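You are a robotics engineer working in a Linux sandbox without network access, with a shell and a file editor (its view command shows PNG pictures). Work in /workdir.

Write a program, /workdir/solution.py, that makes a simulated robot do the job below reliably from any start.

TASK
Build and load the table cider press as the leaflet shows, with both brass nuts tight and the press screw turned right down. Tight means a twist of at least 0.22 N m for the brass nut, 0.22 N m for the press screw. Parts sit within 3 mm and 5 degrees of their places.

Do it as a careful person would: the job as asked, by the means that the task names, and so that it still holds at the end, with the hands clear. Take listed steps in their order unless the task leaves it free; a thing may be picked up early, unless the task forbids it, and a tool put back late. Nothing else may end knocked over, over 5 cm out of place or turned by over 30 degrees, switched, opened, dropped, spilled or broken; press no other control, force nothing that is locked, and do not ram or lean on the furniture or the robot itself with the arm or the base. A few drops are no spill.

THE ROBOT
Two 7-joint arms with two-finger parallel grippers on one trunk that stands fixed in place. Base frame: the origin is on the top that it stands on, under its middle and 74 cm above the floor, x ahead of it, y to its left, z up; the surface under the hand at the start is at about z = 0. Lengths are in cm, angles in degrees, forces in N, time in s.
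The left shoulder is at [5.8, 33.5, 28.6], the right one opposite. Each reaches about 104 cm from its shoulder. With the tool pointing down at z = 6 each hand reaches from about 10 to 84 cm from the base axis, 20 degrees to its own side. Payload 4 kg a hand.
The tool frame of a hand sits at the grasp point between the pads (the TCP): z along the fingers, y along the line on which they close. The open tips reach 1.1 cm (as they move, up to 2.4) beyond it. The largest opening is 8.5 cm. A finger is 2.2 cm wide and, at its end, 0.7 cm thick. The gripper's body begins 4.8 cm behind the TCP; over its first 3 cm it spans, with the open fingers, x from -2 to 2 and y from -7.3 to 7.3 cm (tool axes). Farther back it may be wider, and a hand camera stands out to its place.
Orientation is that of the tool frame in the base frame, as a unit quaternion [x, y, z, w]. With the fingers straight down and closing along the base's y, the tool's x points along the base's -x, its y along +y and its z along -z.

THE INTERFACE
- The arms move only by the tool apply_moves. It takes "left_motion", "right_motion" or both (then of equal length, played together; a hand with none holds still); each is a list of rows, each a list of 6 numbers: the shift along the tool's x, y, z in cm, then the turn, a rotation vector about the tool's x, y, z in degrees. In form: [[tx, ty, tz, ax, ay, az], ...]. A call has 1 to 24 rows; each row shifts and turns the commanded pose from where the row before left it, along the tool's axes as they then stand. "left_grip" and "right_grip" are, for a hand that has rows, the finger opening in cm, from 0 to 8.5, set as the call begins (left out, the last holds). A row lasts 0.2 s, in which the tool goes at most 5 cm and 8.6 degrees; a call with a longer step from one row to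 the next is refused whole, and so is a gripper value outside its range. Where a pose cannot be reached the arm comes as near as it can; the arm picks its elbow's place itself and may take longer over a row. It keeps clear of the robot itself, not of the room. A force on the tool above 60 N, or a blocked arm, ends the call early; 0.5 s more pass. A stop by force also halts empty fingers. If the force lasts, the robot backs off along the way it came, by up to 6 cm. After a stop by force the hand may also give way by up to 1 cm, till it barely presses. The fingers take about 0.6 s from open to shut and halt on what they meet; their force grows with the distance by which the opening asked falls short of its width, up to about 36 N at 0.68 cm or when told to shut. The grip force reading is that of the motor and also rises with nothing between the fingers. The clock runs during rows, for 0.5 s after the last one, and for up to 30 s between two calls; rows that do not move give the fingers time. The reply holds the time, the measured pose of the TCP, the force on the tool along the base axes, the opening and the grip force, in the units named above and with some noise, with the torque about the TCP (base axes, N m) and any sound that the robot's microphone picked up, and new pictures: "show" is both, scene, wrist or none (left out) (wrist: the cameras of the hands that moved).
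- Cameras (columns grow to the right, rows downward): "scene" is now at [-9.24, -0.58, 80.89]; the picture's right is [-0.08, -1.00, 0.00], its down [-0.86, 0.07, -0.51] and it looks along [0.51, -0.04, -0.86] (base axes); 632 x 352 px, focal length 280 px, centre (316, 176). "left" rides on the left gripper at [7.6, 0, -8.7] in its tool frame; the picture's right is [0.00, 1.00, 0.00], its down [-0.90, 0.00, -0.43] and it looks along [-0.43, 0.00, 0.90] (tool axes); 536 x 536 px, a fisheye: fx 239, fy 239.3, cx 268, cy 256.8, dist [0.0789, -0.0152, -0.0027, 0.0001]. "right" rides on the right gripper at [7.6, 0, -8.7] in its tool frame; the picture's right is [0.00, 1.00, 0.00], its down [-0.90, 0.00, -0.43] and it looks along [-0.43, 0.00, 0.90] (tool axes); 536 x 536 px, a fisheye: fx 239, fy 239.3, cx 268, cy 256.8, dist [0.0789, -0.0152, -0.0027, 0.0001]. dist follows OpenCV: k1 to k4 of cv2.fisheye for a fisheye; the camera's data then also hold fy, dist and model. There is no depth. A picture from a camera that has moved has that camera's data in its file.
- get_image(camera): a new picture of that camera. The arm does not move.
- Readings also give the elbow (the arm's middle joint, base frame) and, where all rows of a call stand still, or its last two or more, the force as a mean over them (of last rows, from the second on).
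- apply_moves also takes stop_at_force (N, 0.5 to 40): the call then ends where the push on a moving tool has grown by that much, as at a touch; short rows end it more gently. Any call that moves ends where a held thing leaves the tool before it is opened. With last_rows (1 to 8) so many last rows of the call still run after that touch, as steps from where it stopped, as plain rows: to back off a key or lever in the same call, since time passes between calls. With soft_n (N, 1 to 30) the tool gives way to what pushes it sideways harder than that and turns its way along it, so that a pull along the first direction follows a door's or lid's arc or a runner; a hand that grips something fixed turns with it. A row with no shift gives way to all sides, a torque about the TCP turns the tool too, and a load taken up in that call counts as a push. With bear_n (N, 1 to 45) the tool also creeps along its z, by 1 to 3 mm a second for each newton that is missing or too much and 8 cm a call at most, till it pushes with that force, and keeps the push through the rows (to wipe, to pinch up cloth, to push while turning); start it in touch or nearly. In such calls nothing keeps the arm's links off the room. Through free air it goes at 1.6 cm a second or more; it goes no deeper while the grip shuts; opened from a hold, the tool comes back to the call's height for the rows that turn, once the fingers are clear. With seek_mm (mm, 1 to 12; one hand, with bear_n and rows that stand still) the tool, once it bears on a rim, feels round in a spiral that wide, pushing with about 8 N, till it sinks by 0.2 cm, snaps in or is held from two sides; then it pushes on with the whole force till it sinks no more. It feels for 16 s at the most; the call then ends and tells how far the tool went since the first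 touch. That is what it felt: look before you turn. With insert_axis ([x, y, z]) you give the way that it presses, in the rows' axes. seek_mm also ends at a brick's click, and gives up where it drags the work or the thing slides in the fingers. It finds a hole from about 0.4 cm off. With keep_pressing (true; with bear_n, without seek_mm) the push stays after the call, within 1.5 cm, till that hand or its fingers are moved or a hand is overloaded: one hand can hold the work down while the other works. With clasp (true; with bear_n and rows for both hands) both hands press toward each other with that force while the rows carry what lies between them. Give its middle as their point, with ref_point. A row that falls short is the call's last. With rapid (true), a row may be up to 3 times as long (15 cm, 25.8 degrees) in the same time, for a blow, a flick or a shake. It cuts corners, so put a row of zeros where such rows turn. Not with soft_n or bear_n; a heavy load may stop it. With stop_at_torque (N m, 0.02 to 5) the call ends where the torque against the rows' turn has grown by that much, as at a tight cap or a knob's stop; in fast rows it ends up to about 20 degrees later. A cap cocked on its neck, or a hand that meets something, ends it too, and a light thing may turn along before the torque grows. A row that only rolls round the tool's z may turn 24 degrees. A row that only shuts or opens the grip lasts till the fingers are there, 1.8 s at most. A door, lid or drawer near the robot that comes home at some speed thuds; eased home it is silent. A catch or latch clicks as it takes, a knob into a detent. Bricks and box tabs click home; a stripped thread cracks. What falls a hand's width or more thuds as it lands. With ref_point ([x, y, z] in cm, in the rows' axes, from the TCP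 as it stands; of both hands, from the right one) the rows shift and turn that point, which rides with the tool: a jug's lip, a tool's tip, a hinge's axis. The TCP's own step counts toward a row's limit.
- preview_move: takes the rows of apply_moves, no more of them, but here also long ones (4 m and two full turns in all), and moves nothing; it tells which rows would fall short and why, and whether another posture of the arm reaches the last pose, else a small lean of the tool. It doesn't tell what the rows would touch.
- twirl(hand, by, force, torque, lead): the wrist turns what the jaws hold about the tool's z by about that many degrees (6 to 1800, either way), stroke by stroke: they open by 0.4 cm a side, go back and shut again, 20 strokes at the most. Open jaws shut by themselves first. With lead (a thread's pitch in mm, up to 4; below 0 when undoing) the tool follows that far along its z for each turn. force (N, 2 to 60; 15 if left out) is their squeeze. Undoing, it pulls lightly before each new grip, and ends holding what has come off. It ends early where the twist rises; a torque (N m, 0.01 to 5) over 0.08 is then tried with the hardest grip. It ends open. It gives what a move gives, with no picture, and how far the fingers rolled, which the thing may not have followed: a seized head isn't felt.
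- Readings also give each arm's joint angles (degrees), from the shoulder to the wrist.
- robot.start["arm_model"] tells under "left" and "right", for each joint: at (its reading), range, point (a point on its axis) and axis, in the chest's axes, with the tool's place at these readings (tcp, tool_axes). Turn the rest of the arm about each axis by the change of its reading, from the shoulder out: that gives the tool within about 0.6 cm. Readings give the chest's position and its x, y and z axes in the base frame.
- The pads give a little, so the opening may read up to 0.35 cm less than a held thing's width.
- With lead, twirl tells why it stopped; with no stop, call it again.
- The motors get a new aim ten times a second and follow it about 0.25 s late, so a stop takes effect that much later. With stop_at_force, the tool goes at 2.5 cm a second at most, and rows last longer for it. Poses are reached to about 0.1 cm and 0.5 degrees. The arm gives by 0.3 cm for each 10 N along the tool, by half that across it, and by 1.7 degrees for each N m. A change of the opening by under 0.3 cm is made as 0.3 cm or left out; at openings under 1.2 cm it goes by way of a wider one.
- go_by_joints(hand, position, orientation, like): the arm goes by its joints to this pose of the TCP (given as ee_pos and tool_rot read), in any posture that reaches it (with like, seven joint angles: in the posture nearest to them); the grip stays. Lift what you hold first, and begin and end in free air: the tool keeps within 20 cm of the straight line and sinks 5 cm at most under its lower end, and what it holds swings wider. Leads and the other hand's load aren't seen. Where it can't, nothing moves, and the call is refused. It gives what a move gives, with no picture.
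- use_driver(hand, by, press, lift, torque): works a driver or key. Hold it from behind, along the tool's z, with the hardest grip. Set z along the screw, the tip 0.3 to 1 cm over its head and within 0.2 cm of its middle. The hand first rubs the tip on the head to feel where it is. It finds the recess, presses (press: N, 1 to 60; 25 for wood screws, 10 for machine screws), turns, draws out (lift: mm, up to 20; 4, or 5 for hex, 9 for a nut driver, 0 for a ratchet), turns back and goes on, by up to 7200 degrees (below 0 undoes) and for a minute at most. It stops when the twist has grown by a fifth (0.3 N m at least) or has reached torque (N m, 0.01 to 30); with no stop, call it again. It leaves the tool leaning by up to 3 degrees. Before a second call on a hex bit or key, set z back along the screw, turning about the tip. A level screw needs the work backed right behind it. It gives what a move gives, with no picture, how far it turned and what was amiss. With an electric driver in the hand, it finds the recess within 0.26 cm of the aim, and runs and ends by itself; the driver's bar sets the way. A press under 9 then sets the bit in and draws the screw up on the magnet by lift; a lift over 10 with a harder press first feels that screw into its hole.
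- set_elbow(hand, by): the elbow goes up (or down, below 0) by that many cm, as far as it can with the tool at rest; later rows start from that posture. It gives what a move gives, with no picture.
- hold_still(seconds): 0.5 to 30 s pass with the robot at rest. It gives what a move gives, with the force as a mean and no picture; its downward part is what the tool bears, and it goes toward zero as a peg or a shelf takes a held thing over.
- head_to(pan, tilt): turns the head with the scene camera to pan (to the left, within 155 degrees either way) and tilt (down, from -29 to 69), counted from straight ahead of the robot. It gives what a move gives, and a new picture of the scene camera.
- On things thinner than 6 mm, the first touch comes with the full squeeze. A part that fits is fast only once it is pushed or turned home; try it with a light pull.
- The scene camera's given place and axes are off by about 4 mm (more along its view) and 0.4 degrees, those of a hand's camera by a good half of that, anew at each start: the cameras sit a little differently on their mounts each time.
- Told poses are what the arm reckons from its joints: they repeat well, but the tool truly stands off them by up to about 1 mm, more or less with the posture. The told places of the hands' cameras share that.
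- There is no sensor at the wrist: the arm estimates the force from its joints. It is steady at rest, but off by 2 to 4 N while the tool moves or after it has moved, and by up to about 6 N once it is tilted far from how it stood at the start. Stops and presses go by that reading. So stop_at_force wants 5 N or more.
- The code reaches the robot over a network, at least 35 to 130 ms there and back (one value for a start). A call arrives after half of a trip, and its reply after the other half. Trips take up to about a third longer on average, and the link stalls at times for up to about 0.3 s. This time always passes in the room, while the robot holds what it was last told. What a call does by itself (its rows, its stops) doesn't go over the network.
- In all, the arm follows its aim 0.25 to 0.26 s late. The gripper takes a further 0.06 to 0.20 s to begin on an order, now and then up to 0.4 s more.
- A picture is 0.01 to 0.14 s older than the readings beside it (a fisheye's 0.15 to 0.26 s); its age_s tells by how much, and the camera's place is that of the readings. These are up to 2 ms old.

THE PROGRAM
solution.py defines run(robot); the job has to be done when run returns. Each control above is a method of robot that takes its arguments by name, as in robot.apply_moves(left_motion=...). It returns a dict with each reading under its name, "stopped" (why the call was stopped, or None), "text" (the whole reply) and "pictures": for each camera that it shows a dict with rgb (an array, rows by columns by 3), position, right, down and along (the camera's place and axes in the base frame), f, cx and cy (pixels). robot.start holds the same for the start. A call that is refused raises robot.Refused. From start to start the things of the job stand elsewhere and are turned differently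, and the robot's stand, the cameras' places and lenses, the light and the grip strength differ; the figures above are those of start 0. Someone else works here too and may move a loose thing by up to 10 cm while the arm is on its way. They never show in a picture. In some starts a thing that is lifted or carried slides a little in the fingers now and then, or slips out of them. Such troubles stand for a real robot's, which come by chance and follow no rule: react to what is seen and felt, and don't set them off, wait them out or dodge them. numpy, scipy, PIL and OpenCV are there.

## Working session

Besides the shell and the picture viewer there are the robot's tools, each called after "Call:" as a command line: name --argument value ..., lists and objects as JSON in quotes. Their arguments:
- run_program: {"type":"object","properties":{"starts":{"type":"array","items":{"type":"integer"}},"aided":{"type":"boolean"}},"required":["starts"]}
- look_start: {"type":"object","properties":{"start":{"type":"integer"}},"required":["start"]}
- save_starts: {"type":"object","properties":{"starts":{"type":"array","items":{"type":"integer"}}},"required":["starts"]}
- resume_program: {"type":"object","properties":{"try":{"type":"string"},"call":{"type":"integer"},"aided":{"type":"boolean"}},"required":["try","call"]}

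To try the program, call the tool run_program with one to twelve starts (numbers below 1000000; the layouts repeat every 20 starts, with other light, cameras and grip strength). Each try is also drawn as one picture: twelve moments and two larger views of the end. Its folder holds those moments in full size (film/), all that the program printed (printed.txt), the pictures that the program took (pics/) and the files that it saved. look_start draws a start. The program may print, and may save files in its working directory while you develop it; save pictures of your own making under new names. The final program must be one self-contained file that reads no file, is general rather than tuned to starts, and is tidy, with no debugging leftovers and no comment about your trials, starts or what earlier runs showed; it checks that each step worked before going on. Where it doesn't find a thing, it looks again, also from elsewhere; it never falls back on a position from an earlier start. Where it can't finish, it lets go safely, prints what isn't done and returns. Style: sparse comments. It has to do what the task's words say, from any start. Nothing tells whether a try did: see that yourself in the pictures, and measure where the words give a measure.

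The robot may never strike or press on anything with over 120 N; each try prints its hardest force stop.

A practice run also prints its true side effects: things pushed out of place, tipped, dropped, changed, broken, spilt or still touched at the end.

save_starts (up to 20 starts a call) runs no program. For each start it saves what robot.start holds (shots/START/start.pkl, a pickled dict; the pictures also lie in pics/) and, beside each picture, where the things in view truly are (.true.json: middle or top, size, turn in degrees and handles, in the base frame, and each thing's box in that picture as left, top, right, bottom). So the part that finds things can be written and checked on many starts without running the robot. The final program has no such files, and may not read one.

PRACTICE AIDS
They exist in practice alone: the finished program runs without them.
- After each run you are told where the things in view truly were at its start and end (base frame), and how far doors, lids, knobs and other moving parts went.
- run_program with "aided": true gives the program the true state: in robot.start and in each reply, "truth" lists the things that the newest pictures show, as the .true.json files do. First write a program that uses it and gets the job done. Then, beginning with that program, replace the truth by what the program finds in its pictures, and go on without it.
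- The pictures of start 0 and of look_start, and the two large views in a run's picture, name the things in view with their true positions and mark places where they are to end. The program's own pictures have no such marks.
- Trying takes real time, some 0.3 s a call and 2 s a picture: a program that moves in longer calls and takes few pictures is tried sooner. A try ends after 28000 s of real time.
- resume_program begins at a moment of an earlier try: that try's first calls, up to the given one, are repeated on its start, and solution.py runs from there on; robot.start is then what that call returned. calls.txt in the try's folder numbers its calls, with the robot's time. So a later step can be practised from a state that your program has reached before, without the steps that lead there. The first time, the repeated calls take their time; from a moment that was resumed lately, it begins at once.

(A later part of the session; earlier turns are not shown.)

```bash
cd /workdir; cat src/40_world.py src/50_arm.py
```

```text
# ---------------------------------------------------------------- what stands where

TABLE = Obstacle([Block(400, 400, -10, 0)])
MAST = Obstacle([Drum(4.8, 0, 5), Drum(3.1, 5, 10), Block(16, 5, 9.7, 12), Drum(1.7, 12, 80)])
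COLUMN = Obstacle([Drum(4.6, 0, 22), Drum(6, 22, 36)])
WORKSPACE = np.array([48, -2]), 58
SURE, LIKELY = 0.47, 0.3
trust = operator.attrgetter('trust')


def floors_for(shape):
    return [STICK_TOP] * (shape is WASHER) + [MAT_TOP] + [0] * (shape in PARTS)


class World:
    def __init__(self, shoulders):
        self.things = [Thing(TABLE, pose()), Thing(MAST, pose())] + [Thing(COLUMN, pose(p * FLAT)) for p in shoulders]
        self.misses, self.leaflet = [], np.zeros((1, 2), np.float32)

    def all(self, shape):
        return [thing for thing in self.things if thing.shape is shape]

    def loose(self, shape):
        return [thing for thing in self.all(shape) if not thing.on]

    def seated(self, shape):
        return [thing for thing in self.all(shape) if isinstance(thing.on, Thing)]

    def missing(self, shapes):
        return [shape for shape in shapes if sum(thing.trust >= SURE for thing in self.all(shape)) < shape.count]

    def without(self, *things):
        return [thing for thing in self.things if thing not in things]

    def floor(self, points):
        """The height of the mat or the table under the points."""
        on_mat = [(abs(carry(inverse(mat.T), points)) < MAT.hull.max(0))[..., :2].all(-1) for mat in self.all(MAT)]
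        return MAT_TOP * on_mat[0] if on_mat else np.full(points.shape[:-1], MAT_TOP)

    def floors_under(self, thing):
        floors = set(self.floor(thing.hull))
        return list(floors) + [STICK_TOP] * (thing.shape is WASHER and MAT_TOP in floors)

    def taken(self, thing, least=0):
        """Whether much of the thing lies inside others that are trusted at least so much."""
        core = carry(thing.T, thing.shape.patches[:, 0] - 0.12 * thing.shape.patches[:, 1])
        others = [other for other in self.without(thing) if other.shape not in (TABLE, MAT) and other.trust >= least]
        return (Solids(others, bulk=True).distance(core) < 0.1).mean() > 0.4

    def credit(self, thing):
        """A find counts for less far from the mat, in the leaflet's drawings and where the hand found nothing."""
        misses = sum(shape is thing.shape and length(place - thing.middle) < 2 for shape, place in self.misses)
        away = Solids(self.all(MAT), bulk=True).distance(thing.middle * FLAT, 40) if self.all(MAT) else 0
        drawn = cv2.pointPolygonTest(self.leaflet, thing.middle[:2].tolist(), False) > 0
        return 0.85 ** misses * np.interp(away, [12, 40], [1, 0.6]) * (not drawn)

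    def laid(self, thing):
        """The thing set flat on the nearest floor."""
        up, middle = thing.T[2, :3], pose(thing.shape.middle)
        i = abs(up).argmax()
        T = turned(thing.T @ middle, swing(axis(thing.T, i) * np.sign(up[i]), UP)) @ inverse(middle)
        rise = np.array(self.floors_under(thing)) - carry(T, thing.shape.hull)[:, 2].min()
        return Thing(thing.shape, raised(T, rise[abs(rise).argmin()]), flat=True)

    def refit(self, thing, views, reaches=(3, 2, 1.5, 1)):
        """Corrects a known pose. Tells how well the views bear it out, or None if they hide the thing."""
        views, others = best_views(views, thing.middle), self.without(thing)
        if not views:
            return None
        fit(thing, views, others, [0.3, 0.3, 0, 0, 0, 4] if thing.flat else [0.1, 0.1, 0.04, 0.7, 0.7, 2],
            reaches=reaches)
        return proof(thing, views, others)

    def track(self, thing, views, spread):
        """Looks for a known thing within a spread of its pose. Tells how well the views bear it out there."""
        others = [other for other in self.without(thing) if other.on is not thing]
        search(thing, views[:3], others, spread, thing.T, 1500)
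        fit(thing, views, self.without(thing), np.multiply(spread, 0.3), thing.T)
        return proof(thing, views, self.without(thing)) or 0

    def locate(self, thing, views, askew=False):
        """Corrects a rough pose, that may be far askew. Tells how well the views bear it out."""
        views, new = best_views(views, thing.middle), thing not in self.things
        others = [other for other in self.without(thing) if other.trust >= SURE]
        thing.flat, thing.trust = False, 0
        if not views:
            return 0
        if askew or thing.shape is RING:
            spread = [0.4, 0.4, 0.4 * askew, 11 * askew, 11 * askew, 180 / thing.shape.turns if thing.shape.turns > 4 else 6]
            search(thing, views[:3], others, spread, thing.T @ pose(thing.shape.middle), 1000 if askew else 200)
        fit(thing, views, others, [0.3, 0.3, 0.2, 2, 2, 8], reaches=(4, 3, 2, 1.5, 1))
        thing.trust, flat = proof(thing, views, others, new) or 0, self.laid(thing)
        if thing.shape in FIXTURES or length(flat.hull - thing.hull).max() < 0.9:
            fit(flat, views, others, [0.3, 0.3, 0, 0, 0, 4])
            score = proof(flat, views, others, new) or 0
            if thing.shape in FIXTURES or score > thing.trust - 0.05:
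                thing.T, thing.flat, thing.trust = flat.T, True, score
        thing.trust *= self.credit(thing)
        return thing.trust

    def find(self, shape, views, region):
        """Adds those things of a shape that are missing and that the views show. Doubtful ones stand in for
        missing ones until those are found."""
        doubtful = []
        for rest, floor in itertools.product(shape.rests, floors_for(shape)):
            while self.missing([shape]) and self.scan(shape, rest, floor, views, region, doubtful):
                pass
        tries = 4 * (shape in PARTS)
        for thing in sorted(doubtful, key=trust)[::-1] * bool(self.missing([shape])):
            if tries and not self.taken(thing):
                tries, other = tries - 1, Thing(shape, thing.T)
                if self.locate(other, views, askew=True) > thing.trust + 0.03:
                    thing = other
            if thing.trust > LIKELY and not self.taken(thing):
                self.things.append(thing)
        keep = shape.count + bool(self.missing([shape]))
        self.things = self.without(*sorted(self.all(shape), key=trust)[:-keep])
        if shape is WASHER:
            self.add_stick()

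    def strike(self, thing):
        self.things.remove(thing)
        self.misses.append((thing.shape, thing.middle))

    def add_stick(self):
        for a, b in itertools.combinations([w.middle for w in self.loose(WASHER) if w.middle[2] > STICK_TOP], 2):
            if abs(length(b - a) - 6) < 1 and not self.all(STICK):
                self.things.append(Thing(STICK, level((a + b) / 2 * FLAT, bearing(b - a))))

    def review(self, views, region):
        """Brings what stands in a region up to date."""
        gone = []
        for thing in [thing for shape in FIXTURES + PARTS for thing in self.loose(shape)]:
            if (abs(thing.middle[:2] - region[0]) < region[1]).all():
                score = self.refit(thing, views)
                if thing.shape is BASE and score is not None and score < SURE:
                    score = self.track(thing, best_views(views, thing.middle), [1.5, 1.5, 0, 0, 0, 8])
                if score is not None and score < min(LIKELY, 0.7 * thing.trust):
                    gone.append(thing)
        base, = self.all(BASE)
        self.things = self.without(*gone)
        if base in gone:
            self.follow_base(base, views, region)
        for shape in self.missing(FIXTURES[1:] + PARTS):
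            if shape in PARTS or any(thing.shape is shape for thing in gone):
                self.find(shape, views, region)

    def follow_base(self, base, views, region):
        """Finds the base where it has gone to, with all that is built on it."""
        alone = World([])
        alone.things += self.all(MAT)
        alone.find(BASE, views, region)
        for found in sorted(alone.all(BASE), key=trust)[-1:]:
            base.T = found.T @ spin(180 * (axis(found.T, 0) @ axis(base.T, 0) < 0))
        self.things.append(base)

    def scan(self, shape, rest, floor, views, region, doubtful):
        """Tries the likeliest places of one way to rest. Tells whether that gave a sure find."""
        sure = [thing for thing in self.things if thing.trust >= SURE]
        for view in views:
            view.explain(sure)
        failures, found = 0, False
        for T in likely_poses(shape, rest, floor, views, region):
            thing = Thing(shape, T, trust=0)
            if failures > 3 or not self.missing([shape]):
                break
            if floor in self.floors_under(thing) and self.credit(thing) and not self.taken(thing, SURE):
                if self.locate(thing, views) < SURE:
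                    doubtful.append(thing)
                    failures += 1
                elif not self.taken(thing, SURE):
                    self.things.append(thing)
                    self.things = [other for other in self.things if other.trust >= SURE or not self.taken(other)]
                    found = True
        return found

    def find_mat(self, views, region):
        plan = Map(views, MAT_TOP, 2, ['teal'], region)
        inside = np.stack(np.broadcast_arrays(*np.ix_(*[np.arange(-half, half, 0.5) for half in MAT.hull.max(0)[:2]]), 0), -1)
        cover = np.array([plan.spread(plan.tints['teal'], carry(spin(yaw), inside.reshape(-1, 3)), 1) for yaw in range(180)])
        yaw, row, column = np.unravel_index(cover.argmax(), cover.shape)
        mat = Thing(MAT, level(plan.place([column, row]) * FLAT, yaw), flat=True)
        fit(mat, views, self.without(*self.all(MAT)), [0.5, 0.5, 0, 0, 0, 1], reaches=(6, 4, 3, 2))
        self.things = self.without(*self.all(MAT)) + [mat]

    def fence_leaflet(self, views, region):
        """Puts walls round the large white sheet, as it shows on the table."""
        plan = Map(views, 0, 2, ['white'], region)
        pixels = np.argwhere(plan.tints['white'] > 0.4)
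        pixels = pixels[Solids(self.without(*self.all(TABLE)), bulk=True).distance(plan.place(pixels[:, ::-1])) > 2]
        mask = np.zeros(plan.field.shape, np.uint8)
        mask[tuple(pixels.T)] = 1
        for how, size in (cv2.MORPH_OPEN, 2), (cv2.MORPH_CLOSE, 9), (cv2.MORPH_OPEN, 9):
            mask = cv2.morphologyEx(mask, how, np.ones((size, size)))
        outlines = cv2.findContours(mask, cv2.RETR_EXTERNAL, cv2.CHAIN_APPROX_SIMPLE)[0]
        for outline in sorted(outlines, key=cv2.contourArea)[-1:]:
            corners = plan.place(cv2.approxPolyDP(cv2.convexHull(outline), 2, True)[:, 0])
            self.leaflet = corners[:, :2].astype(np.float32)
            for a, b in zip(corners, np.roll(corners, 1, 0)):
                wall = Obstacle([Block(0.1, 0.1, -1, 0)], bulk=[Block(length(b - a), 1, 0, 26)])
                self.things.append(Thing(wall, level((a + b) / 2, bearing(b - a))))


# ---------------------------------------------------------------- arms

STILL = np.zeros(6)
TOUCH = 6.5
CAMERA = np.array([7.6, 0, -8.7])


class Arm:
    """One arm with its hand. T is the tool's measured pose, and every move is reckoned from it."""

    def __init__(self, robot, side):
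        self.robot, self.side, self.reading = robot, side, robot.start
        self.mount, self.load, self.width = np.zeros(6), None, 0
        model = robot.start['arm_model'][side]
        points = np.vstack([model['point'], model['tcp']]) + robot.start['chest position']
        axes, links = np.array(model['axis']), np.diff(points[[1, 3, 5, 7]], axis=0)
        self.shoulder = np.r_[points[0, :2], points[1, 2]]
        self.upper, self.fore, self.hand = length(links)
        self.sense = np.sign(axes[6] @ links[2])
        self.park = self.upright(self.shoulder + [24, 20 * np.sign(self.shoulder[1]), 9], 0)

    @property
    def T(self):
        turn = Rotation.from_quat(self.reading[self.side + '_tool_rot']).as_rotvec(degrees=True)
        return pose(self.reading[self.side + '_ee_pos'], turn)

    @property
    def opening(self):
        return self.reading[self.side + '_opening']

    @property
    def roll(self):
        return self.sense * self.reading[self.side + '_joint angles'][6]

    @property
    def holding(self):
        return self.load is not None and self.opening > self.width - 0.55

    def posture(self, T):
        """Joint angles with the elbow on top, and how far (cm) the pose lies inside the arm's reach."""
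        z = axis(T, 2)
        span = at(T) - self.hand * z - self.shoulder
        far, out = length(span), heading(bearing(span))
        reach = np.clip(far, self.upper - self.fore + 0.1, self.upper + self.fore - 0.1)
        bend = np.arccos((reach ** 2 - self.upper ** 2 - self.fore ** 2) / (2 * self.upper * self.fore))
        rise = np.radians(angle_between(span, UP)) - np.arcsin(self.fore * np.sin(bend) / reach)
        fore = np.sin(rise + bend)[..., None] * out + np.cos(rise + bend)[..., None] * UP
        hinge, wrist = np.cross(UP, out), unit(np.cross(fore, z))

        def round_about(a, b, c):
            return np.degrees(np.arctan2((np.cross(a, b) * c).sum(-1), (a * b).sum(-1)))

        q = np.stack([bearing(span), np.degrees(rise), 0 * far, np.degrees(bend), round_about(hinge, wrist, fore),
                      angle_between(fore, z), round_about(-wrist, axis(T, 1), z)], -1)
        by_mast = self.shoulder + out * np.clip(-out @ self.shoulder, 0, length(span * FLAT))[..., None]
        room = np.min([far - 25.5, self.upper + self.fore - 1.2 - far, length(span * FLAT) - 12,
                       (112 - q[..., 5]) / 4, (q[..., 5] - 10) / 4, (135 - abs(q[..., 4])) / 4,
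                       (125 - abs(q[..., 0])) / 4, length(by_mast * FLAT) - 9.5], 0)
        return q, room

    def effort(self, T, rise=0):
        """What it costs to work at these poses and so far above them, and the last joint's angle there."""
        (q, room), (higher, room_above) = self.posture(T), self.posture(raised(T, rise))
        room, roll = np.minimum(room, room_above), np.maximum(abs(q[..., 6]), abs(higher[..., 6]))
        tilt = 180 - lean(T)
        cost = 0.04 * tilt + 0.3 * (4 - room).clip(0) + 0.03 * (roll - 125).clip(0)
        return np.where((room > 0) & (roll < 155) & (tilt < 56), cost, np.inf), q[..., 6]

    def upright(self, place, roll):
        """The tool pointing down at a place, with the last joint at an angle."""
        return down(place, self.posture(down(place, 0))[0][6] - roll)

    def inward(self, T):
        """The level direction in which the wrist comes to the middle of its reach."""
        span = (at(T) - self.hand * axis(T, 2) - self.shoulder) * FLAT
        return unit(span) * np.sign(42 - length(span))[..., None]

    def sweep(self, places, goal):
        """Poses along a line of places; the tool turns between the second and the last but one of them, the
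        way round that keeps the last joint off its stops."""
        start = self.T
        leans = [swing(-UP, axis(T, 2)) for T in (start, goal)]
        yaws = [bearing(axis(turned(T, -s), 0)) for T, s in zip((start, goal), leans)]
        q0, q1 = self.posture(start)[0], self.posture(goal)[0]
        q0[6] = self.roll + wrap(q0[6] - self.roll)
        expected = (q1 - q0)[0] - (q1 - q0)[6]
        yaw = expected + wrap(yaws[1] - yaws[0] - expected)
        places = np.array(places)
        gaps = length(np.diff(places, axis=0))
        share = np.r_[0, gaps[1:-1] + 1e-3, 0]
        share /= share.sum()
        cost = np.maximum(gaps, share * (abs(yaw) + length(leans[1] - leans[0])) / 4) + 1e-6
        knots = np.r_[0, np.cumsum(cost)]
        s = np.unique(np.r_[np.linspace(0, knots[-1], int(knots[-1] / 1.5) + 2), knots])
        part = np.interp(s, knots, np.r_[0, np.cumsum(share)])
        line = np.stack([np.interp(s, knots, c) for c in places.T], -1)
        path = turned(down(line, yaws[0] + part * yaw), leans[0] + part[:, None] * (leans[1] - leans[0]))
        rolls = np.unwrap(np.r_[q0[6], self.posture(path)[0][:, 6]], period=360)[1:]
        limit = max(160, abs(rolls[0]))
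        return path @ spin(rolls.clip(-limit, limit) - rolls)

    def call(self, control, **options):
        self.reading = getattr(self.robot, control)(**options)
        if self.load and not self.holding:
            raise Trouble(f'the {self.load.shape.name} slipped out', self.load.middle)
        return self.reading['stopped']

    def send(self, rows, grip=None, **options):
        options[self.side + '_motion'] = np.array(rows, float).tolist()
        if grip is not None:
            options[self.side + '_grip'] = float(np.clip(grip, 0, 8.5))
        return self.call('apply_moves', **options)

    def follow(self, path, step, grip=None, **options):
        """Runs along the poses, slower at the ends and round corners. Tells why, if it was stopped on the way."""
        steps = inverse(path[:-1]) @ path[1:]
        turns, shifts = turn_of(steps), length(at(steps))
        spans = np.maximum(shifts / step, length(turns) / 8.2) + 1e-9
        knots = np.r_[0, np.cumsum(spans)]
        if step > 1:
            ways, kept = np.diff(at(path), axis=0), shifts > 0.01
            bends = knots[1:][kept][:-1][angle_between(ways[kept][:-1], ways[kept][1:]) > 30]
            away = abs(knots[1:] - spans / 2 - np.r_[0, bends, knots[-1]][:, None]).min(0)
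            knots = np.r_[0, np.cumsum(spans / np.minimum(0.3 + 0.6 * away, 1))]
        s = np.linspace(0, knots[-1], int(knots[-1]) + 2)
        i = np.minimum(np.searchsorted(knots, s, 'right') - 1, len(steps) - 1)
        part = ((s - knots[i]) / (knots[i + 1] - knots[i]))[:, None]
        poses = path[i] @ pose(at(steps)[i] * part, turns[i] * part)
        steps = inverse(poses[:-1]) @ poses[1:]
        rows = np.hstack([at(steps), turn_of(steps)])
        for done in range(0, len(rows), 24):
            stopped = self.send(rows[done:done + 24], grip, **options)
            if stopped:
                return stopped
        return None

    def line(self, goal, step=3, **options):
        return self.follow(between(self.T, goal), step, **options)

    def feel(self, goal, step):
        """Goes to the goal unless something is in the way; a stop counts once it comes twice at one place."""
        for _ in range(4):
            before = at(self.T)
            if not self.line(goal, step, stop_at_force=TOUCH):
                return True
            if length(at(self.T) - before) < 0.12 or length(at(self.T) - at(goal)) < 0.3:
                break
            step = min(step, 0.2)
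        return False

    def off(self, goal):
        error = inverse(goal) @ self.T
        return max(length(at(error)), length(turn_of(error)) / 5)

    def grip(self, opening):
        self.send([STILL], opening)

    def look(self):
        self.send([STILL] * 2, show='wrist')
        return View(self.reading['pictures'][self.side], self.mount, self.T, self.opening)

    def mind_elbow(self):
        q = self.posture(self.T)[0]
        wanted = self.shoulder + self.upper * axis(spin(q[0]) @ pitch(q[1]), 2)
        if length(wanted - self.reading[self.side + '_elbow']) > 7:
            self.call('set_elbow', hand=self.side, by=20)

    def spheres(self, opening):
        """The hand and what it holds."""
        hand = hand_spheres(opening, min(opening, self.opening))
        if not self.load:
            return hand
        return np.vstack([hand, np.insert(carry(self.load.local, self.load.shape.hull), 3, 0, 1)])
```

```bash
cd /workdir; cat src/60_plan.py
```

```text
# ---------------------------------------------------------------- planning

PITCHES = np.array([0, 12, -12, 24, -24, 36, -36, 45, -45, 52, -52])
RISES = np.array([0, 0.2, 0.4, 0.6, 0.8, 1.1, 1.6, 2.3, 3.2, 4.3, 5.5, 7, 9, 11, 13])
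HOVER = 5
IDLE_ARM = Obstacle([Drum(9, -3, 50)])
Plan = collections.namedtuple('Plan', 'cost arm grasp seat')


class Seat(Thing):
    """A pose that a part is to take, in the press or on a free spot."""

    def __init__(self, shape, T, on=None, entry=0, drop=0.2, cost=0):
        super().__init__(shape, T, on=on)
        self.entry, self.drop, self.cost = entry, drop, cost
        self.above = 11.5 if shape is STAVE and on else entry + 3.5


class Grasp:
    """A thing's pose in the tool frame, and the width between the jaws."""

    def __init__(self, thing, hold, width, cost=0):
        self.thing, self.hold, self.width, self.cost = thing, hold, width, cost

    def tool(self, T=None):
        return (self.thing.T if T is None else T) @ inverse(self.hold)


def tightness(gaps, radii):
    cost = 0.3 * (1 - gaps / (0.8 + 0.5 * radii)).clip(0) ** 2
    return np.where(gaps > 0.1 * radii, cost, np.inf).sum(-1)


class Planner:
    def __init__(self, world, arms):
        self.world, self.arms = world, arms
        self.unseen, self.failed = [Thing(Obstacle([Block(400, 400, 0, 26)]), pose())], []

    def obstacles(self, arm, *but):
        idle = [Thing(IDLE_ARM, pose(at(other.park))) for other in self.arms if other is not arm]
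        return Solids(self.world.without(arm.load, *but) + idle + self.unseen, bulk=True)

    def seats(self, step):
        """The places of a step that are still open, in every turn that the part may have. The staves next to
        the posts come first, as the fingers have room there only while the neighbours are missing."""
        anchor, base = self.world.all(step.on)[0], self.world.all(BASE)[0]
        filled = [thing.middle for thing in self.world.seated(step.shape)]
        seats = [Seat(step.shape, T @ turn, anchor, step.entry, step.drop)
                 for T in step.places for turn in alike(step.shape, step.turns)]
        seats = [seat for seat in seats if all(length(seat.middle - place) > 2.5 for place in filled)]
        return [seat for seat in seats if abs((seat.middle - at(base.T)) @ axis(base.T, 1)) < 2] or seats

    def spots(self, thing, stood):
        """Roomy places on the mat where a thing can be set down: upright, or as it stood, or as it is held."""
        shape, mat = thing.shape, self.world.all(MAT)[0]
        places = carry(mat.T, mesh(range(-42, 43, 3), range(-12, 13, 3), [MAT_TOP]))
        others = Solids(self.world.without(thing, mat, *self.world.all(TABLE)), bulk=True)
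        room = others.distance(places + UP / 2, 25) - shape.size
        costs = np.where(room > 1, 0.4 * (8 - room).clip(0) + 0.02 * length(places - thing.middle), np.inf)
        ways = [(T, 0, 0.2) for T in alike(shape, 1) if shape is not SCREW]
        ways += [(stood, 16, 0.2)] * bool(lean(stood) > 45)
        ways += [(down((0, 0, 0), 0) @ thing.local, 40, 2.3)] * isinstance(thing.on, Arm)
        seats = [Seat(shape, stood, entry=4, drop=1.1)] * bool(shape is SCREW and lean(stood) < 45)
        for _ in range(6):
            best = costs.argmin()
            for (T, cost, drop), yaw in itertools.product(ways, range(0, 360, 30)):
                hull = carry(spin(yaw) @ T, shape.hull)
                foot = (hull.min(0) + hull.max(0)) / 2 * FLAT + hull.min(0) * UP
                seats.append(Seat(shape, moved(spin(yaw) @ T, places[best] - foot), drop=drop, cost=cost + costs[best]))
            costs[length(places - places[best]) < 7] = np.inf
        return seats

    def grasps(self, thing):
        """Ways to take a thing. Staves that lie come before those that stand, as they need more room in the ring."""
        later = 8 * (thing.shape is STAVE and abs(thing.T[2, 2]) > 0.7)
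        for point, angle, width, bite, cost in thing.shape.grips:
            site, across = carry(thing.T, point[None])[0], thing.T[:3, :3] @ heading(angle)
            for y in [across, -across] * bool(abs(across[2]) < 0.3):
                frame, z, tip = pose(site), unit(y * y[2] - UP), finger_tip(width)
                frame[:3, :3] = np.column_stack([np.cross(y, z), y, z])
                tools = frame @ pitch(PITCHES) @ pose((bite - tip) * UP)
                corners = carry(tools, mesh((-1.15, 1.15), (-width / 2 - 1.2, width / 2 + 1.2), [tip]))
                lifts = (self.world.floor(corners) + 0.13 - corners[..., 2]).max(-1).clip(0)
                for tool in raised(tools, lifts)[corners[..., 2].min(-1) + lifts < site[2] - 0.15]:
                    hold = inverse(tool) @ thing.T
                    unseen = carry(hold, thing.shape.middle[None])[0, 0] < -1.5
                    tried = sum(length(at(T) - at(tool)) < 1 and length(turn_of(inverse(T) @ tool)) < 20
                                for T in self.failed)
                    yield Grasp(thing, hold, width, cost + 3 * abs(y[2]) + 1.5 * unseen + 3 * tried + later)

    def jaws(self, grasp, T, around, drop=0, slack=0):
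        """The cost, the opening and the height at which the hand best comes to or leaves a thing at a pose."""
        line, itself = raised(grasp.tool(T), RISES), Solids([Thing(grasp.thing.shape, T)], bulk=True)
        shut = around.gaps(line, hand_spheres(grasp.width, grasp.width))
        choices = [(np.inf, grasp.width + 0.9, 0)]
        for gap, cost in (1.8, 0), (0.9, 0.6):
            hand = hand_spheres(grasp.width + gap, grasp.width)
            if itself.gaps(line, hand).min() > 0 and choices[-1][0] > cost:
                gaps = np.minimum.accumulate(np.minimum(shut, around.gaps(line, hand))[::-1])[::-1]
                costs = (cost + tightness(gaps + slack, hand[:, 3]) + 1.5 * RISES)[RISES <= drop]
                choices.append((costs.min(), grasp.width + gap, RISES[costs.argmin()]))
        return min(choices)

    def best(self, grasps, seats, arms, working):
        """The cheapest way to bring one of the things to one of the seats, or None."""
        if not grasps or not seats:
            return None
        holds = np.array([inverse(grasp.hold) for grasp in grasps])
        starts, ends = np.array([grasp.thing.T for grasp in grasps]) @ holds, np.array([seat.T for seat in seats])
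        i, j = np.nonzero(axis(holds, 2) @ ends[:, 2, :3].T < -0.55)
        basic = np.array([grasp.cost + 6 * (grasp.thing.trust < SURE) for grasp in grasps])[i] + \
            np.array([seat.cost for seat in seats])[j]
        costs = []
        for arm in arms:
            (taking, roll), (leaving, last) = arm.effort(starts, HOVER), arm.effort(ends[j] @ holds[i], seats[0].above)
            taking = np.zeros(1) if arm.load else taking + 0.003 * abs(roll - arm.roll)
            costs.append(basic + taking[i] + leaving + 0.003 * abs(last - roll[i]) + (arm is not working))
        around = functools.lru_cache(None)(self.obstacles)

        @functools.lru_cache(None)
        def take(arm, grasp):
            return 0 if arm.load else self.jaws(grasp, grasp.thing.T, around(arm, grasp.thing))[0]

        best, costs = Plan(np.inf, None, None, None), np.array(costs)
        for a, k in zip(*np.unravel_index(np.argsort(costs, None), costs.shape)):
            cost, arm, grasp, seat = costs[a, k], arms[a], grasps[i[k]], seats[j[k]]
            if cost >= best.cost - 0.3:
                break
            cost += take(arm, grasp)
            if cost < best.cost - 0.3:
                cost += self.jaws(grasp, seat.T, around(arm, grasp.thing), seat.drop)[0]
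                if cost < best.cost:
                    best = Plan(cost, arm, grasp, seat)
        return best if best.arm else None

    def fetch(self, step, things, arms, working):
        """A plan that seats one of the things or, failing that, sets one down where it is easier to take."""
        plan = self.best([grasp for thing in things for grasp in self.grasps(thing)], self.seats(step), arms, working)
        if plan and plan.grasp.thing.trust >= SURE:
            return plan
        detours = [self.detour(step, thing, arms, working) for thing in things if thing.trust >= SURE or not plan]
        return min(filter(None, detours), key=first, default=plan)

    def detour(self, step, thing, arms, working):
        """A plan that sets the thing down, if possible on a spot from which it can be seated."""
        grasps, stood, spots, plans = list(self.grasps(thing)), thing.T, self.spots(thing, thing.T), []
        while len(plans) < 10 and (plan := self.best(grasps, spots, arms, working)):
            thing.T = plan.seat.T
            onward = self.best(list(self.grasps(thing)), self.seats(step), self.arms, plan.arm)
            thing.T = stood
            if onward:
                return plan
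            plans.append(plan._replace(cost=plan.cost + 20))
            for spot in spots:
                spot.cost += 3 * (length(turn_of(inverse(spot.T) @ plan.seat.T)) < 45) + 20 * (spot is plan.seat)
        return plans[0] if plans else None

    def vantage(self, arm, poses, costs):
        """The cheapest of the poses that is free and in reach, and its cost."""
        effort, roll = arm.effort(poses)
        costs, around = costs + effort + 0.004 * abs(roll - arm.roll), self.obstacles(arm)
        for i in np.argsort(costs)[:np.isfinite(costs).sum()]:
            if around.gaps(poses[i], arm.spheres(8.5)).min() > 2:
                return poses[i], costs[i]
        return None, np.inf

    def outlook(self, arm, place, height):
        """A pose from which the hand's camera looks down on a place."""
        yaw, tilt, back, rise = mesh(range(0, 360, 30), (0, 15, 30), (0, 6, 12, 18, 26, 34), (0, 5, 10, 16)).T
        eyes = place * FLAT + np.outer(height + rise, UP) + np.outer(back, arm.inward(down(place, 0)))
        poses = down(eyes, yaw) @ pitch(tilt) @ pose(-CAMERA)
        return self.vantage(arm, poses, 0.15 * (back + rise) + 0.04 * angle_between(place - eyes, axis(poses, 2)))

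    def peek(self, arm, grasp):
        """A pose on the way down to a grasp that clears all loose things and gives a view of the thing."""
        tool, place = grasp.tool(), grasp.thing.middle
        rise, back, pull = mesh((4, 7, 10, 14, 19, 25), (7, 3, 0, -4), (0, 6, 12)).T
        shifts = np.outer(rise, UP) - np.outer(back, unit(axis(tool, 0) * FLAT)) + np.outer(pull, arm.inward(tool))
        poses = moved(tool, shifts + HOVER * UP)
        aside = angle_between(place - at(poses @ pose(CAMERA)), axis(tool, 2))
        costs = np.where(aside < 33, 0.1 * (rise + pull - back) + 0.5 * (15.5 - at(poses)[:, 2]).clip(0), np.inf)
        return min(self.vantage(arm, poses, costs - 100), self.outlook(arm, place, 28), key=operator.itemgetter(1))[0]

    def route(self, arm, goal, opening):
        """Up, across and down again, as low as keeps clear of everything; the way is bent where it has to be."""
        ends, spheres, around = np.array([arm.T, goal]), arm.spheres(opening), self.obstacles(arm)
        hang = (at(ends)[:, 2:] - carry(ends, spheres[:, :3])[..., 2] + spheres[:, 3]).max()
        near = np.minimum(around.gaps(ends, spheres).min(-1) - 0.2, 0.05)
        across = np.diff(at(ends), axis=0)[0] * FLAT

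        def corners(height, bow):
            tops = []
            for end in ends:
                top = raised(end, max(height + hang, at(ends)[:, 2].max() * (height == 0), at(end)[2]) - at(end)[2])
                pulled = moved(top, np.outer(range(0, 30, 2), arm.inward(top)))
                tops.append(at(pulled[np.argmax(arm.posture(pulled)[1] > min(0.3, arm.posture(end)[1] - 0.01))]))
            return np.array([tops[0], (tops[0] + tops[1]) / 2 + bow * unit(np.cross(UP, across)), tops[1]])

        def judged(places):
            path = arm.sweep([at(ends[0]), *places, at(goal)], goal)
            away = length((at(path) - at(ends)[:, None]) * FLAT)
            turn = length(turn_of(inverse(ends)[:, None] @ path))
            margin = np.minimum((near[:, None] + 0.4 * away + 0.04 * turn).min(0), 2)
            spare = np.minimum(arm.posture(path)[1] + 0.7 - min(0, arm.posture(ends[0])[1]),
                               around.gaps(path, spheres).min(-1) - margin)
            return spare.min() + 0.02 * spare.clip(max=0).sum(), places, path

        heights = [0] * bool(length(across) < 13) + [13.5, 17, 20.5, 24, 29, 34]
        ways = sorted(mesh(heights, (0, 10, -10, 20, -20)).tolist(), key=lambda way: way[0] + 0.6 * abs(way[1]))
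        best, random = (-np.inf, None, None), np.random.default_rng(0)
        for way in ways + [None] * 200:
            places = corners(*way) if way else best[1] + random.normal(0, 3, (3, 3)) * (random.random((3, 1)) < 0.6)
            best = max(best, judged(places), key=first)
            if best[0] >= 0:
                break
        if best[0] < -1.5:
            raise Trouble('no free way for the hand')
        return best[2]
```

```bash
cd /workdir; cat src/70_job.py
```

```text
# ---------------------------------------------------------------- the job

CLOSE = (6, 4, 3, 2, 1.5, 1)


class Job:
    def __init__(self, robot):
        self.robot, self.arms = robot, [Arm(robot, side) for side in ('right', 'left')]
        self.world = World([arm.shoulder for arm in self.arms])
        self.planner = Planner(self.world, self.arms)
        self.arm, self.stood, self.unsure, self.tight = self.arms[1], None, [], []

    def build(self):
        self.insist(self.survey)
        for step in STEPS:
            while self.planner.seats(step):
                self.insist(self.bring, step)
            for thing in self.world.seated(step.shape) * (step.shape in THREADS):
                self.insist(self.tighten, thing)

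    def insist(self, action, *what):
        for tries_left in range(9, -1, -1):
            try:
                self.recover()
                return action(*what)
            except (Trouble, self.robot.Refused) as trouble:
                if not tries_left:
                    raise
                print('Trying again:', trouble)
                if getattr(trouble, 'place', None) is not None:
                    self.unsure.append(trouble.place)

    def recover(self):
        """Frees the hand and looks at the places where something went wrong."""
        arm = self.arm
        if arm.load and not arm.holding:
            self.world.things.remove(arm.load)
            arm.load = None
        if arm.load:
            held = Grasp(arm.load, arm.load.local, arm.width)
            plan = self.planner.best([held], self.planner.spots(arm.load, self.stood), [arm], arm)
            if not plan:
                raise Trouble(f'no room to set the {arm.load.shape.name} down')
            self.place(plan.seat)
        while self.unsure:
            place = self.unsure[0] * FLAT
            views = self.look_over(place + 9 * heading(np.arange(4) * 90 + self.arm.roll), 31)
            self.world.review(views, (place[:2], 22))
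            self.unsure = [other for other in self.unsure if length(other * FLAT - place) > 8]

    def finish(self):
        """Sets down what the hand holds, takes the arms away and tells what is not done."""
        self.unsure = []
        try:
            self.insist(self.use, None)
        except (Trouble, self.robot.Refused):
            arm, held = self.arm, self.arm.holding
            arm.load = None
            if held:
                arm.feel(raised(arm.T, 1 - at(arm.T)[2]), 0.3)
                arm.grip(arm.opening + 2)
            arm.line(raised(arm.T, 12))
        for step in STEPS:
            parts = self.world.seated(step.shape)
            if len(parts) < step.shape.count:
                print(f'Not done: {step.shape.name}, {len(parts)} of {step.shape.count} in place')
            elif step.shape in THREADS and any(part not in self.tight for part in parts):
                print(f'Not done: {step.shape.name} not tight')

    # ------------------------------------------------------------ getting about

    def use(self, arm):
        for other in sorted(self.arms, key=lambda other: other is not self.arm):
            if other is not arm and other.off(other.park) > 5:
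                self.arm = other
                self.travel(other.park)
        self.arm = arm or self.arm

    def travel(self, goal, opening=None):
        arm = self.arm
        path = self.planner.route(arm, goal, max(opening or 0, arm.opening))
        if arm.follow(path, 3.3 if arm.load else 4.5, opening):
            raise Trouble('the hand met something on its way', at(arm.T))
        arm.mind_elbow()
        if arm.off(goal) > 0.8 and (arm.line(goal, 2) or arm.off(goal) > 0.8):
            self.planner.failed.append(goal)
            raise Trouble('the hand falls short of a pose')

    def look_from(self, goal, opening=None):
        self.travel(goal, opening)
        return self.arm.look()

    def look_over(self, places, height):
        views, arms = [], sorted(self.arms, key=lambda arm: arm is not self.arm)
        costs = np.array([[self.planner.outlook(arm, place, height)[1] for arm in arms] for place in places]) + [0, 1]
        for i, arm in enumerate(arms):
            own = list(places[(costs.argmin(1) == i) & np.isfinite(costs[:, i])])
            while own:
                self.use(arm)
                own.sort(key=lambda place: -length(place - at(arm.T)))
                views.append(self.look_from(self.planner.outlook(arm, own.pop(), height)[0]))
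        return views

    # ------------------------------------------------------------ finding things

    def survey(self):
        world = self.world
        world.things = [thing for thing in world.things if thing.shape in (TABLE, MAST, COLUMN)]
        early = [View(picture) for picture in self.robot.start['pictures'].values()]
        if self.arm.reading is self.robot.start:
            world.find(BASE, early, WORKSPACE)
        if not world.all(BASE):
            world.find(BASE, self.look_over(mesh((30, 48, 66), (-24, 0, 24), [0]), 40), WORKSPACE)
        if not world.all(BASE):
            raise Trouble('the press base is not to be seen')
        *others, base = sorted(world.all(BASE), key=trust)
        world.things = world.without(*others)
        views = [view for arm in self.arms for view in self.calibrate(arm, base)]
        world.find_mat(views + early, WORKSPACE)
        places = np.vstack([mesh((-38, -21, 21, 38), (-9, 9), [0]), mesh((-10, 10), [21], [0])])
        views += self.look_over(carry(world.all(MAT)[0].T, places), 38)
        world.find_mat(views, WORKSPACE)
        world.fence_leaflet(views, WORKSPACE)
        for shape in RING, HOOP, BAG, PLATE, BEAM, RACK, STAVE, HOLDER, NUT, WASHER, SCREW:
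            world.find(shape, views, WORKSPACE)
        self.planner.unseen = []

    def calibrate(self, arm, base):
        """Views of the base from three sides tell how the hand's camera sits on its mount."""
        self.use(arm)
        rolls = np.array([120, 0, -120]) * (1 if arm.roll > 0 else -1)
        views = [self.look_from(arm.upright(at(base.T) * FLAT + 30 * UP, roll) @ pose((-2, 0, 0))) for roll in rolls]
        search(base, views, [], [1.2, 1.2, 0, 0, 0, 4], tries=300)
        fit(base, views, [], [1, 1, 0, 0, 0, 3], reaches=(5, 5, 4, 3, 2, 1.5, 1), calibrate=True)
        base.trust = proof(base, views, []) or 0
        if base.trust < SURE:
            raise Trouble('the press base is not where it seemed to be')
        return views

    def seek(self, shape):
        """Looks for missing parts over all of the mat and round it, from other places each time."""
        shift = np.random.default_rng(round(self.arm.reading['time'])).uniform(-6, 6, 3) * FLAT
        places = mesh(range(-45, 46, 18), (-18, 0, 18), [0]) + shift
        self.world.review(self.look_over(carry(self.world.all(MAT)[0].T, places), 30), WORKSPACE)
        if not self.world.loose(shape):
            self.world.misses = []
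            raise Trouble(f'a {shape.name} is not to be found')

    def confirm(self, thing, views):
        """Makes sure of the pose of a thing that is to be taken, and of what stands close to it."""
        world, place = self.world, thing.middle
        score = world.refit(thing, views, CLOSE) or 0
        if score < SURE or thing.trust < SURE or not thing.flat:
            other = Thing(thing.shape, thing.T, trust=0)
            world.things.remove(thing)
            if world.locate(other, views, askew=True) > score + 0.03:
                thing.T, thing.flat, score = other.T, other.flat, other.trust
            world.things.append(thing)
        if score < LIKELY:
            world.strike(thing)
            raise Trouble(f'the {thing.shape.name} is not where it was', place)
        thing.trust = max(thing.trust, score)
        for other in [other for shape in (STAVE, BAG, SCREW) for other in world.loose(shape) if other is not thing]:
            if other.trust >= SURE and length(other.middle - place) < 14:
                score = world.refit(other, views)
                if score is not None and score < 0.15:
                    world.things.remove(other)
                    raise Trouble(f'a {other.shape.name} has moved', other.middle)

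    # ------------------------------------------------------------ moving parts

    def bring(self, step):
        for _ in range(3):
            if all(thing.trust < LIKELY for thing in self.world.loose(step.shape)):
                self.seek(step.shape)
            plan = self.planner.fetch(step, self.world.loose(step.shape), self.arms, self.arm)
            if not plan:
                self.seek(step.shape)
                raise Trouble(f'no way to take the {step.shape.name}')
            seat = self.pick(step, plan)
            self.place(seat)
            if seat.on:
                return
        raise Trouble(f'the {step.shape.name} cannot be held in a way that fits')

    def approach(self, step, plan):
        """Brings the open hand over the part, and plans again with what it sees there."""
        arm, thing, planner, views = plan.arm, plan.grasp.thing, self.planner, []
        self.use(arm)
        above = planner.peek(arm, plan.grasp)
        if above is not None:
            views.append(self.look_from(above))
            self.confirm(thing, views)
            plan = planner.fetch(step, [thing], [arm], arm)
            if not plan:
                raise Trouble(f'the {thing.shape.name} is hard to get at', thing.middle)
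        opening = planner.jaws(plan.grasp, thing.T, planner.obstacles(arm, thing))[1]
        views.append(self.look_from(raised(plan.grasp.tool(), HOVER), opening))
        self.confirm(thing, views)
        if np.isinf(planner.jaws(plan.grasp, thing.T, planner.obstacles(arm, thing), slack=0.15)[0]):
            raise Trouble(f'no room for the fingers at the {thing.shape.name}')
        return plan

    def pick(self, step, plan):
        """Takes the part, and tells which seat the grasp is meant for."""
        arm, thing = plan.arm, plan.grasp.thing
        try:
            plan = self.approach(step, plan)
            goal, opening = plan.grasp.tool(), arm.opening
            if arm.feel(raised(goal, 1.2), 0.5):
                arm.feel(goal, 0.3)
            if arm.off(goal) > 0.35:
                raise Trouble(f'the fingers do not get down to the {thing.shape.name}', thing.middle)
            arm.grip(0)
            if abs(arm.opening - plan.grasp.width) > 0.45:
                arm.grip(opening)
                self.world.strike(thing)
                raise Trouble(f'the jaws miss the {thing.shape.name}', thing.middle)
        except Trouble:
            self.planner.failed.append(plan.grasp.tool())
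            thing.trust *= 0.75
            raise
        error = inverse(arm.T) @ goal
        self.stood, arm.load, arm.width = thing.T, thing, plan.grasp.width
        thing.on, thing.trust, thing.flat = arm, 1, False
        thing.local = pose(at(error) * [1, 0, 1], turn_of(error) * [0, 1, 0]) @ plan.grasp.hold
        arm.line(raised(arm.T, 4.5), 1.5)
        return plan.seat

    def check_hold(self, view, shaken):
        """The hold is taken to be as it was, unless the picture clearly shows that the part has slid or turned."""
        arm, load = self.arm, self.arm.load
        others, pivot = self.world.without(load), arm.T @ pose((finger_tip(arm.width) - 0.8) * UP)

        def merit(T):
            guess = Thing(load.shape, T)
            fit(guess, [view], others, [0.08, 0.05, 0.08, 0.3, 0.5, 0.3], pivot, CLOSE[2:])
            return proof(guess, [view], others) or 0

        then, across = -load.T[:3, :3] @ self.stood[2, :3], axis(arm.T, 1)
        ways = np.linspace(-UP, then, 1 + int(angle_between(-UP, then) / 20))
        ways = unit(ways - np.outer(ways @ across, across))
        slid = [moved(load.T, way * slide) for way in ways for slide in (0.3, 0.55, 0.8, 1.1)]
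        guesses = [(max(merit(load.T), 0.25) + 0.2, load.T)] + [(merit(T), T) for T in slid]
        for swing_by in (12, 50) * bool(shaken or max(guesses, key=first)[0] < 0.5):
            guess = Thing(load.shape, load.T)
            search(guess, [view], others, [0.5, 0.05, 0.8, 2, swing_by, 2], pivot, 1500)
            fit(guess, [view], others, [0.1, 0.05, 0.1, 1, 2, 1], pivot)
            guesses.append((merit(guess.T) - 0.1, guess.T))
        load.T = max(guesses, key=first)[1]

    def sight(self, seat, shaken=False):
        """Finds, in one picture, how the part sits in the fingers and where its seat is."""
        view = self.arm.look()
        self.check_hold(view, shaken)
        if seat.on:
            before, others = seat.on.T, self.world.without(seat.on)
            fit(seat.on, [view], others, [0.15, 0.15, 0, 0, 0, 1], reaches=CLOSE[1:])
            found = proof(seat.on, [view], others)
            if found is not None and found < 0.2:
                seat.on.T = before
                raise Trouble('the press is not where it was', seat.middle)

    def place(self, seat):
        arm, thing = self.arm, self.arm.load

        def goal(rise):
            return raised(seat.T @ inverse(thing.local), rise)

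        def height():
            return (thing.middle - seat.middle)[2]

        self.travel(goal(seat.above))
        for attempt in range(4):
            self.sight(seat, attempt > 0)
            held = Grasp(thing, thing.local, arm.width)
            cost, opening, drop = self.planner.jaws(held, seat.T, self.planner.obstacles(arm), seat.drop, 0.25)
            if np.isinf(cost + arm.effort(goal(0))[0]):
                raise Trouble(f'the {thing.shape.name} has shifted in the fingers')
            if attempt == 0:
                arm.line(goal(height()), 2)
                if arm.feel(goal(seat.entry + 1), 0.5):
                    self.sight(seat)
            for rise in seat.entry + np.array([0.6, 0.3]):
                if height() > rise + 0.1:
                    arm.feel(goal(rise), 0.3)
            arm.feel(goal(drop or -0.15), 0.25)
            if attempt and seat.entry and height() > drop + 0.3:
                arm.send([STILL] * 4, bear_n=8, seek_mm=5, insert_axis=(-arm.T[2, :3]).tolist())
                arm.feel(raised(arm.T, (drop or -0.15) - height()), 0.25)
            if height() < drop + 0.3 or not seat.entry or attempt and height() < 0.6 * seat.entry:
                return self.release(seat, opening)
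            if height() > seat.entry - 0.3:
                thing.T = raised(thing.T, seat.entry - height())
            arm.line(raised(arm.T, seat.entry + 0.9 - height()), 1)
        raise Trouble(f'the {thing.shape.name} does not go in', seat.middle)

    def release(self, seat, opening):
        """Lets go, and checks that the part has stayed at its seat."""
        arm, thing, world = self.arm, self.arm.load, self.world
        arm.load = None
        thing.attach(seat.on)
        thing.T, thing.flat = seat.T, True
        arm.grip(opening)
        arm.line(raised(arm.T, HOVER), 2)
        views, others = [arm.look()], world.without(thing)
        for second in False, True:
            if second:
                views += self.look_over(thing.middle * FLAT + 7 * heading(np.array([45, 225])), at(seat.T)[2] + 24)
            seen = Thing(thing.shape, seat.T)
            fit(seen, views, others, [0.15, 0.15, 0.15 if second else 0.02, 1.5, 1.5, 3], seat.T, CLOSE[1:])
            miss = inverse(seat.T) @ seen.T
            if (proof(seen, views, others) or 0) > LIKELY and length(at(miss)) < 0.25 and lean(miss) < 4:
                thing.T = seen.T if thing.shape is STAVE else turned(moved(seat.T, (seen.middle - seat.middle) * FLAT),
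                                                                     turn_of(seen.T @ inverse(seat.T)) * UP)
                return
        world.things.remove(thing)
        thing.attach(None)
        if world.locate(thing, views, askew=True) > LIKELY:
            world.things.append(thing)
        raise Trouble(f'the {thing.shape.name} is not in its place', None if thing in world.things else seat.middle)

    # ------------------------------------------------------------ threads

    def tighten(self, thing):
        lead, home = THREADS[thing.shape]
        point, _, width, bite, _ = thing.shape.grips[0]
        world, base = self.world, self.world.all(BASE)[0]

        def over(arm, roll, rise):
            return arm.upright(at(thing.T) + (point[2] + finger_tip(width) - bite + rise) * UP, roll)

        def measure(rolls):
            views, before = [self.look_from(over(arm, roll, 4), width + 1.8) for roll in rolls], thing.T
            if world.track(thing, views, [0.8, 0.8, 1, 0, 0, 30]) < LIKELY:
                thing.T = before
                raise Trouble(f'the {thing.shape.name} is not to be seen', thing.middle)
            seen = thing.T
            world.refit(base, views, CLOSE)
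            thing.T = seen

        arm = min(self.arms, key=lambda arm: arm.effort(over(arm, 0, 0), HOVER)[0] + (arm is not self.arm))
        self.use(arm)
        measure((90, -90))
        goal = over(arm, 0, 0)
        goal = turned(goal, UP * wrap(bearing(axis(thing.T, 0)) - bearing(axis(goal, 0)), 60))
        self.travel(raised(goal, 2.5))
        try:
            if not (arm.feel(raised(goal, 1), 0.4) and arm.feel(goal, 0.25)):
                raise Trouble(f'the fingers do not get down to the {thing.shape.name}')
            stops = []
            while len(stops) < 7 and sum(map(bool, stops)) < 2:
                stops.append(arm.call('twirl', hand=arm.side, by=720, lead=lead, torque=TORQUE) or '')
                if length((at(arm.T) - at(goal)) * FLAT) > 0.6:
                    raise Trouble(f'the hand has strayed from the {thing.shape.name}', thing.middle)
        finally:
            arm.grip(width + 1.8)
            arm.line(raised(arm.T, 4), 2)
        measure((-90, 90))
        if 'torque asked for' not in stops[-1] or (at(thing.T) - at(base.T))[2] > home + 0.3:
            raise Trouble(f'the {thing.shape.name} is not down and tight')
        self.tight.append(thing)


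def run(robot):
    job = Job(robot)
    try:
        job.build()
    except (Trouble, robot.Refused) as trouble:
        print('Stopping:', trouble)
    finally:
        job.finish()
```

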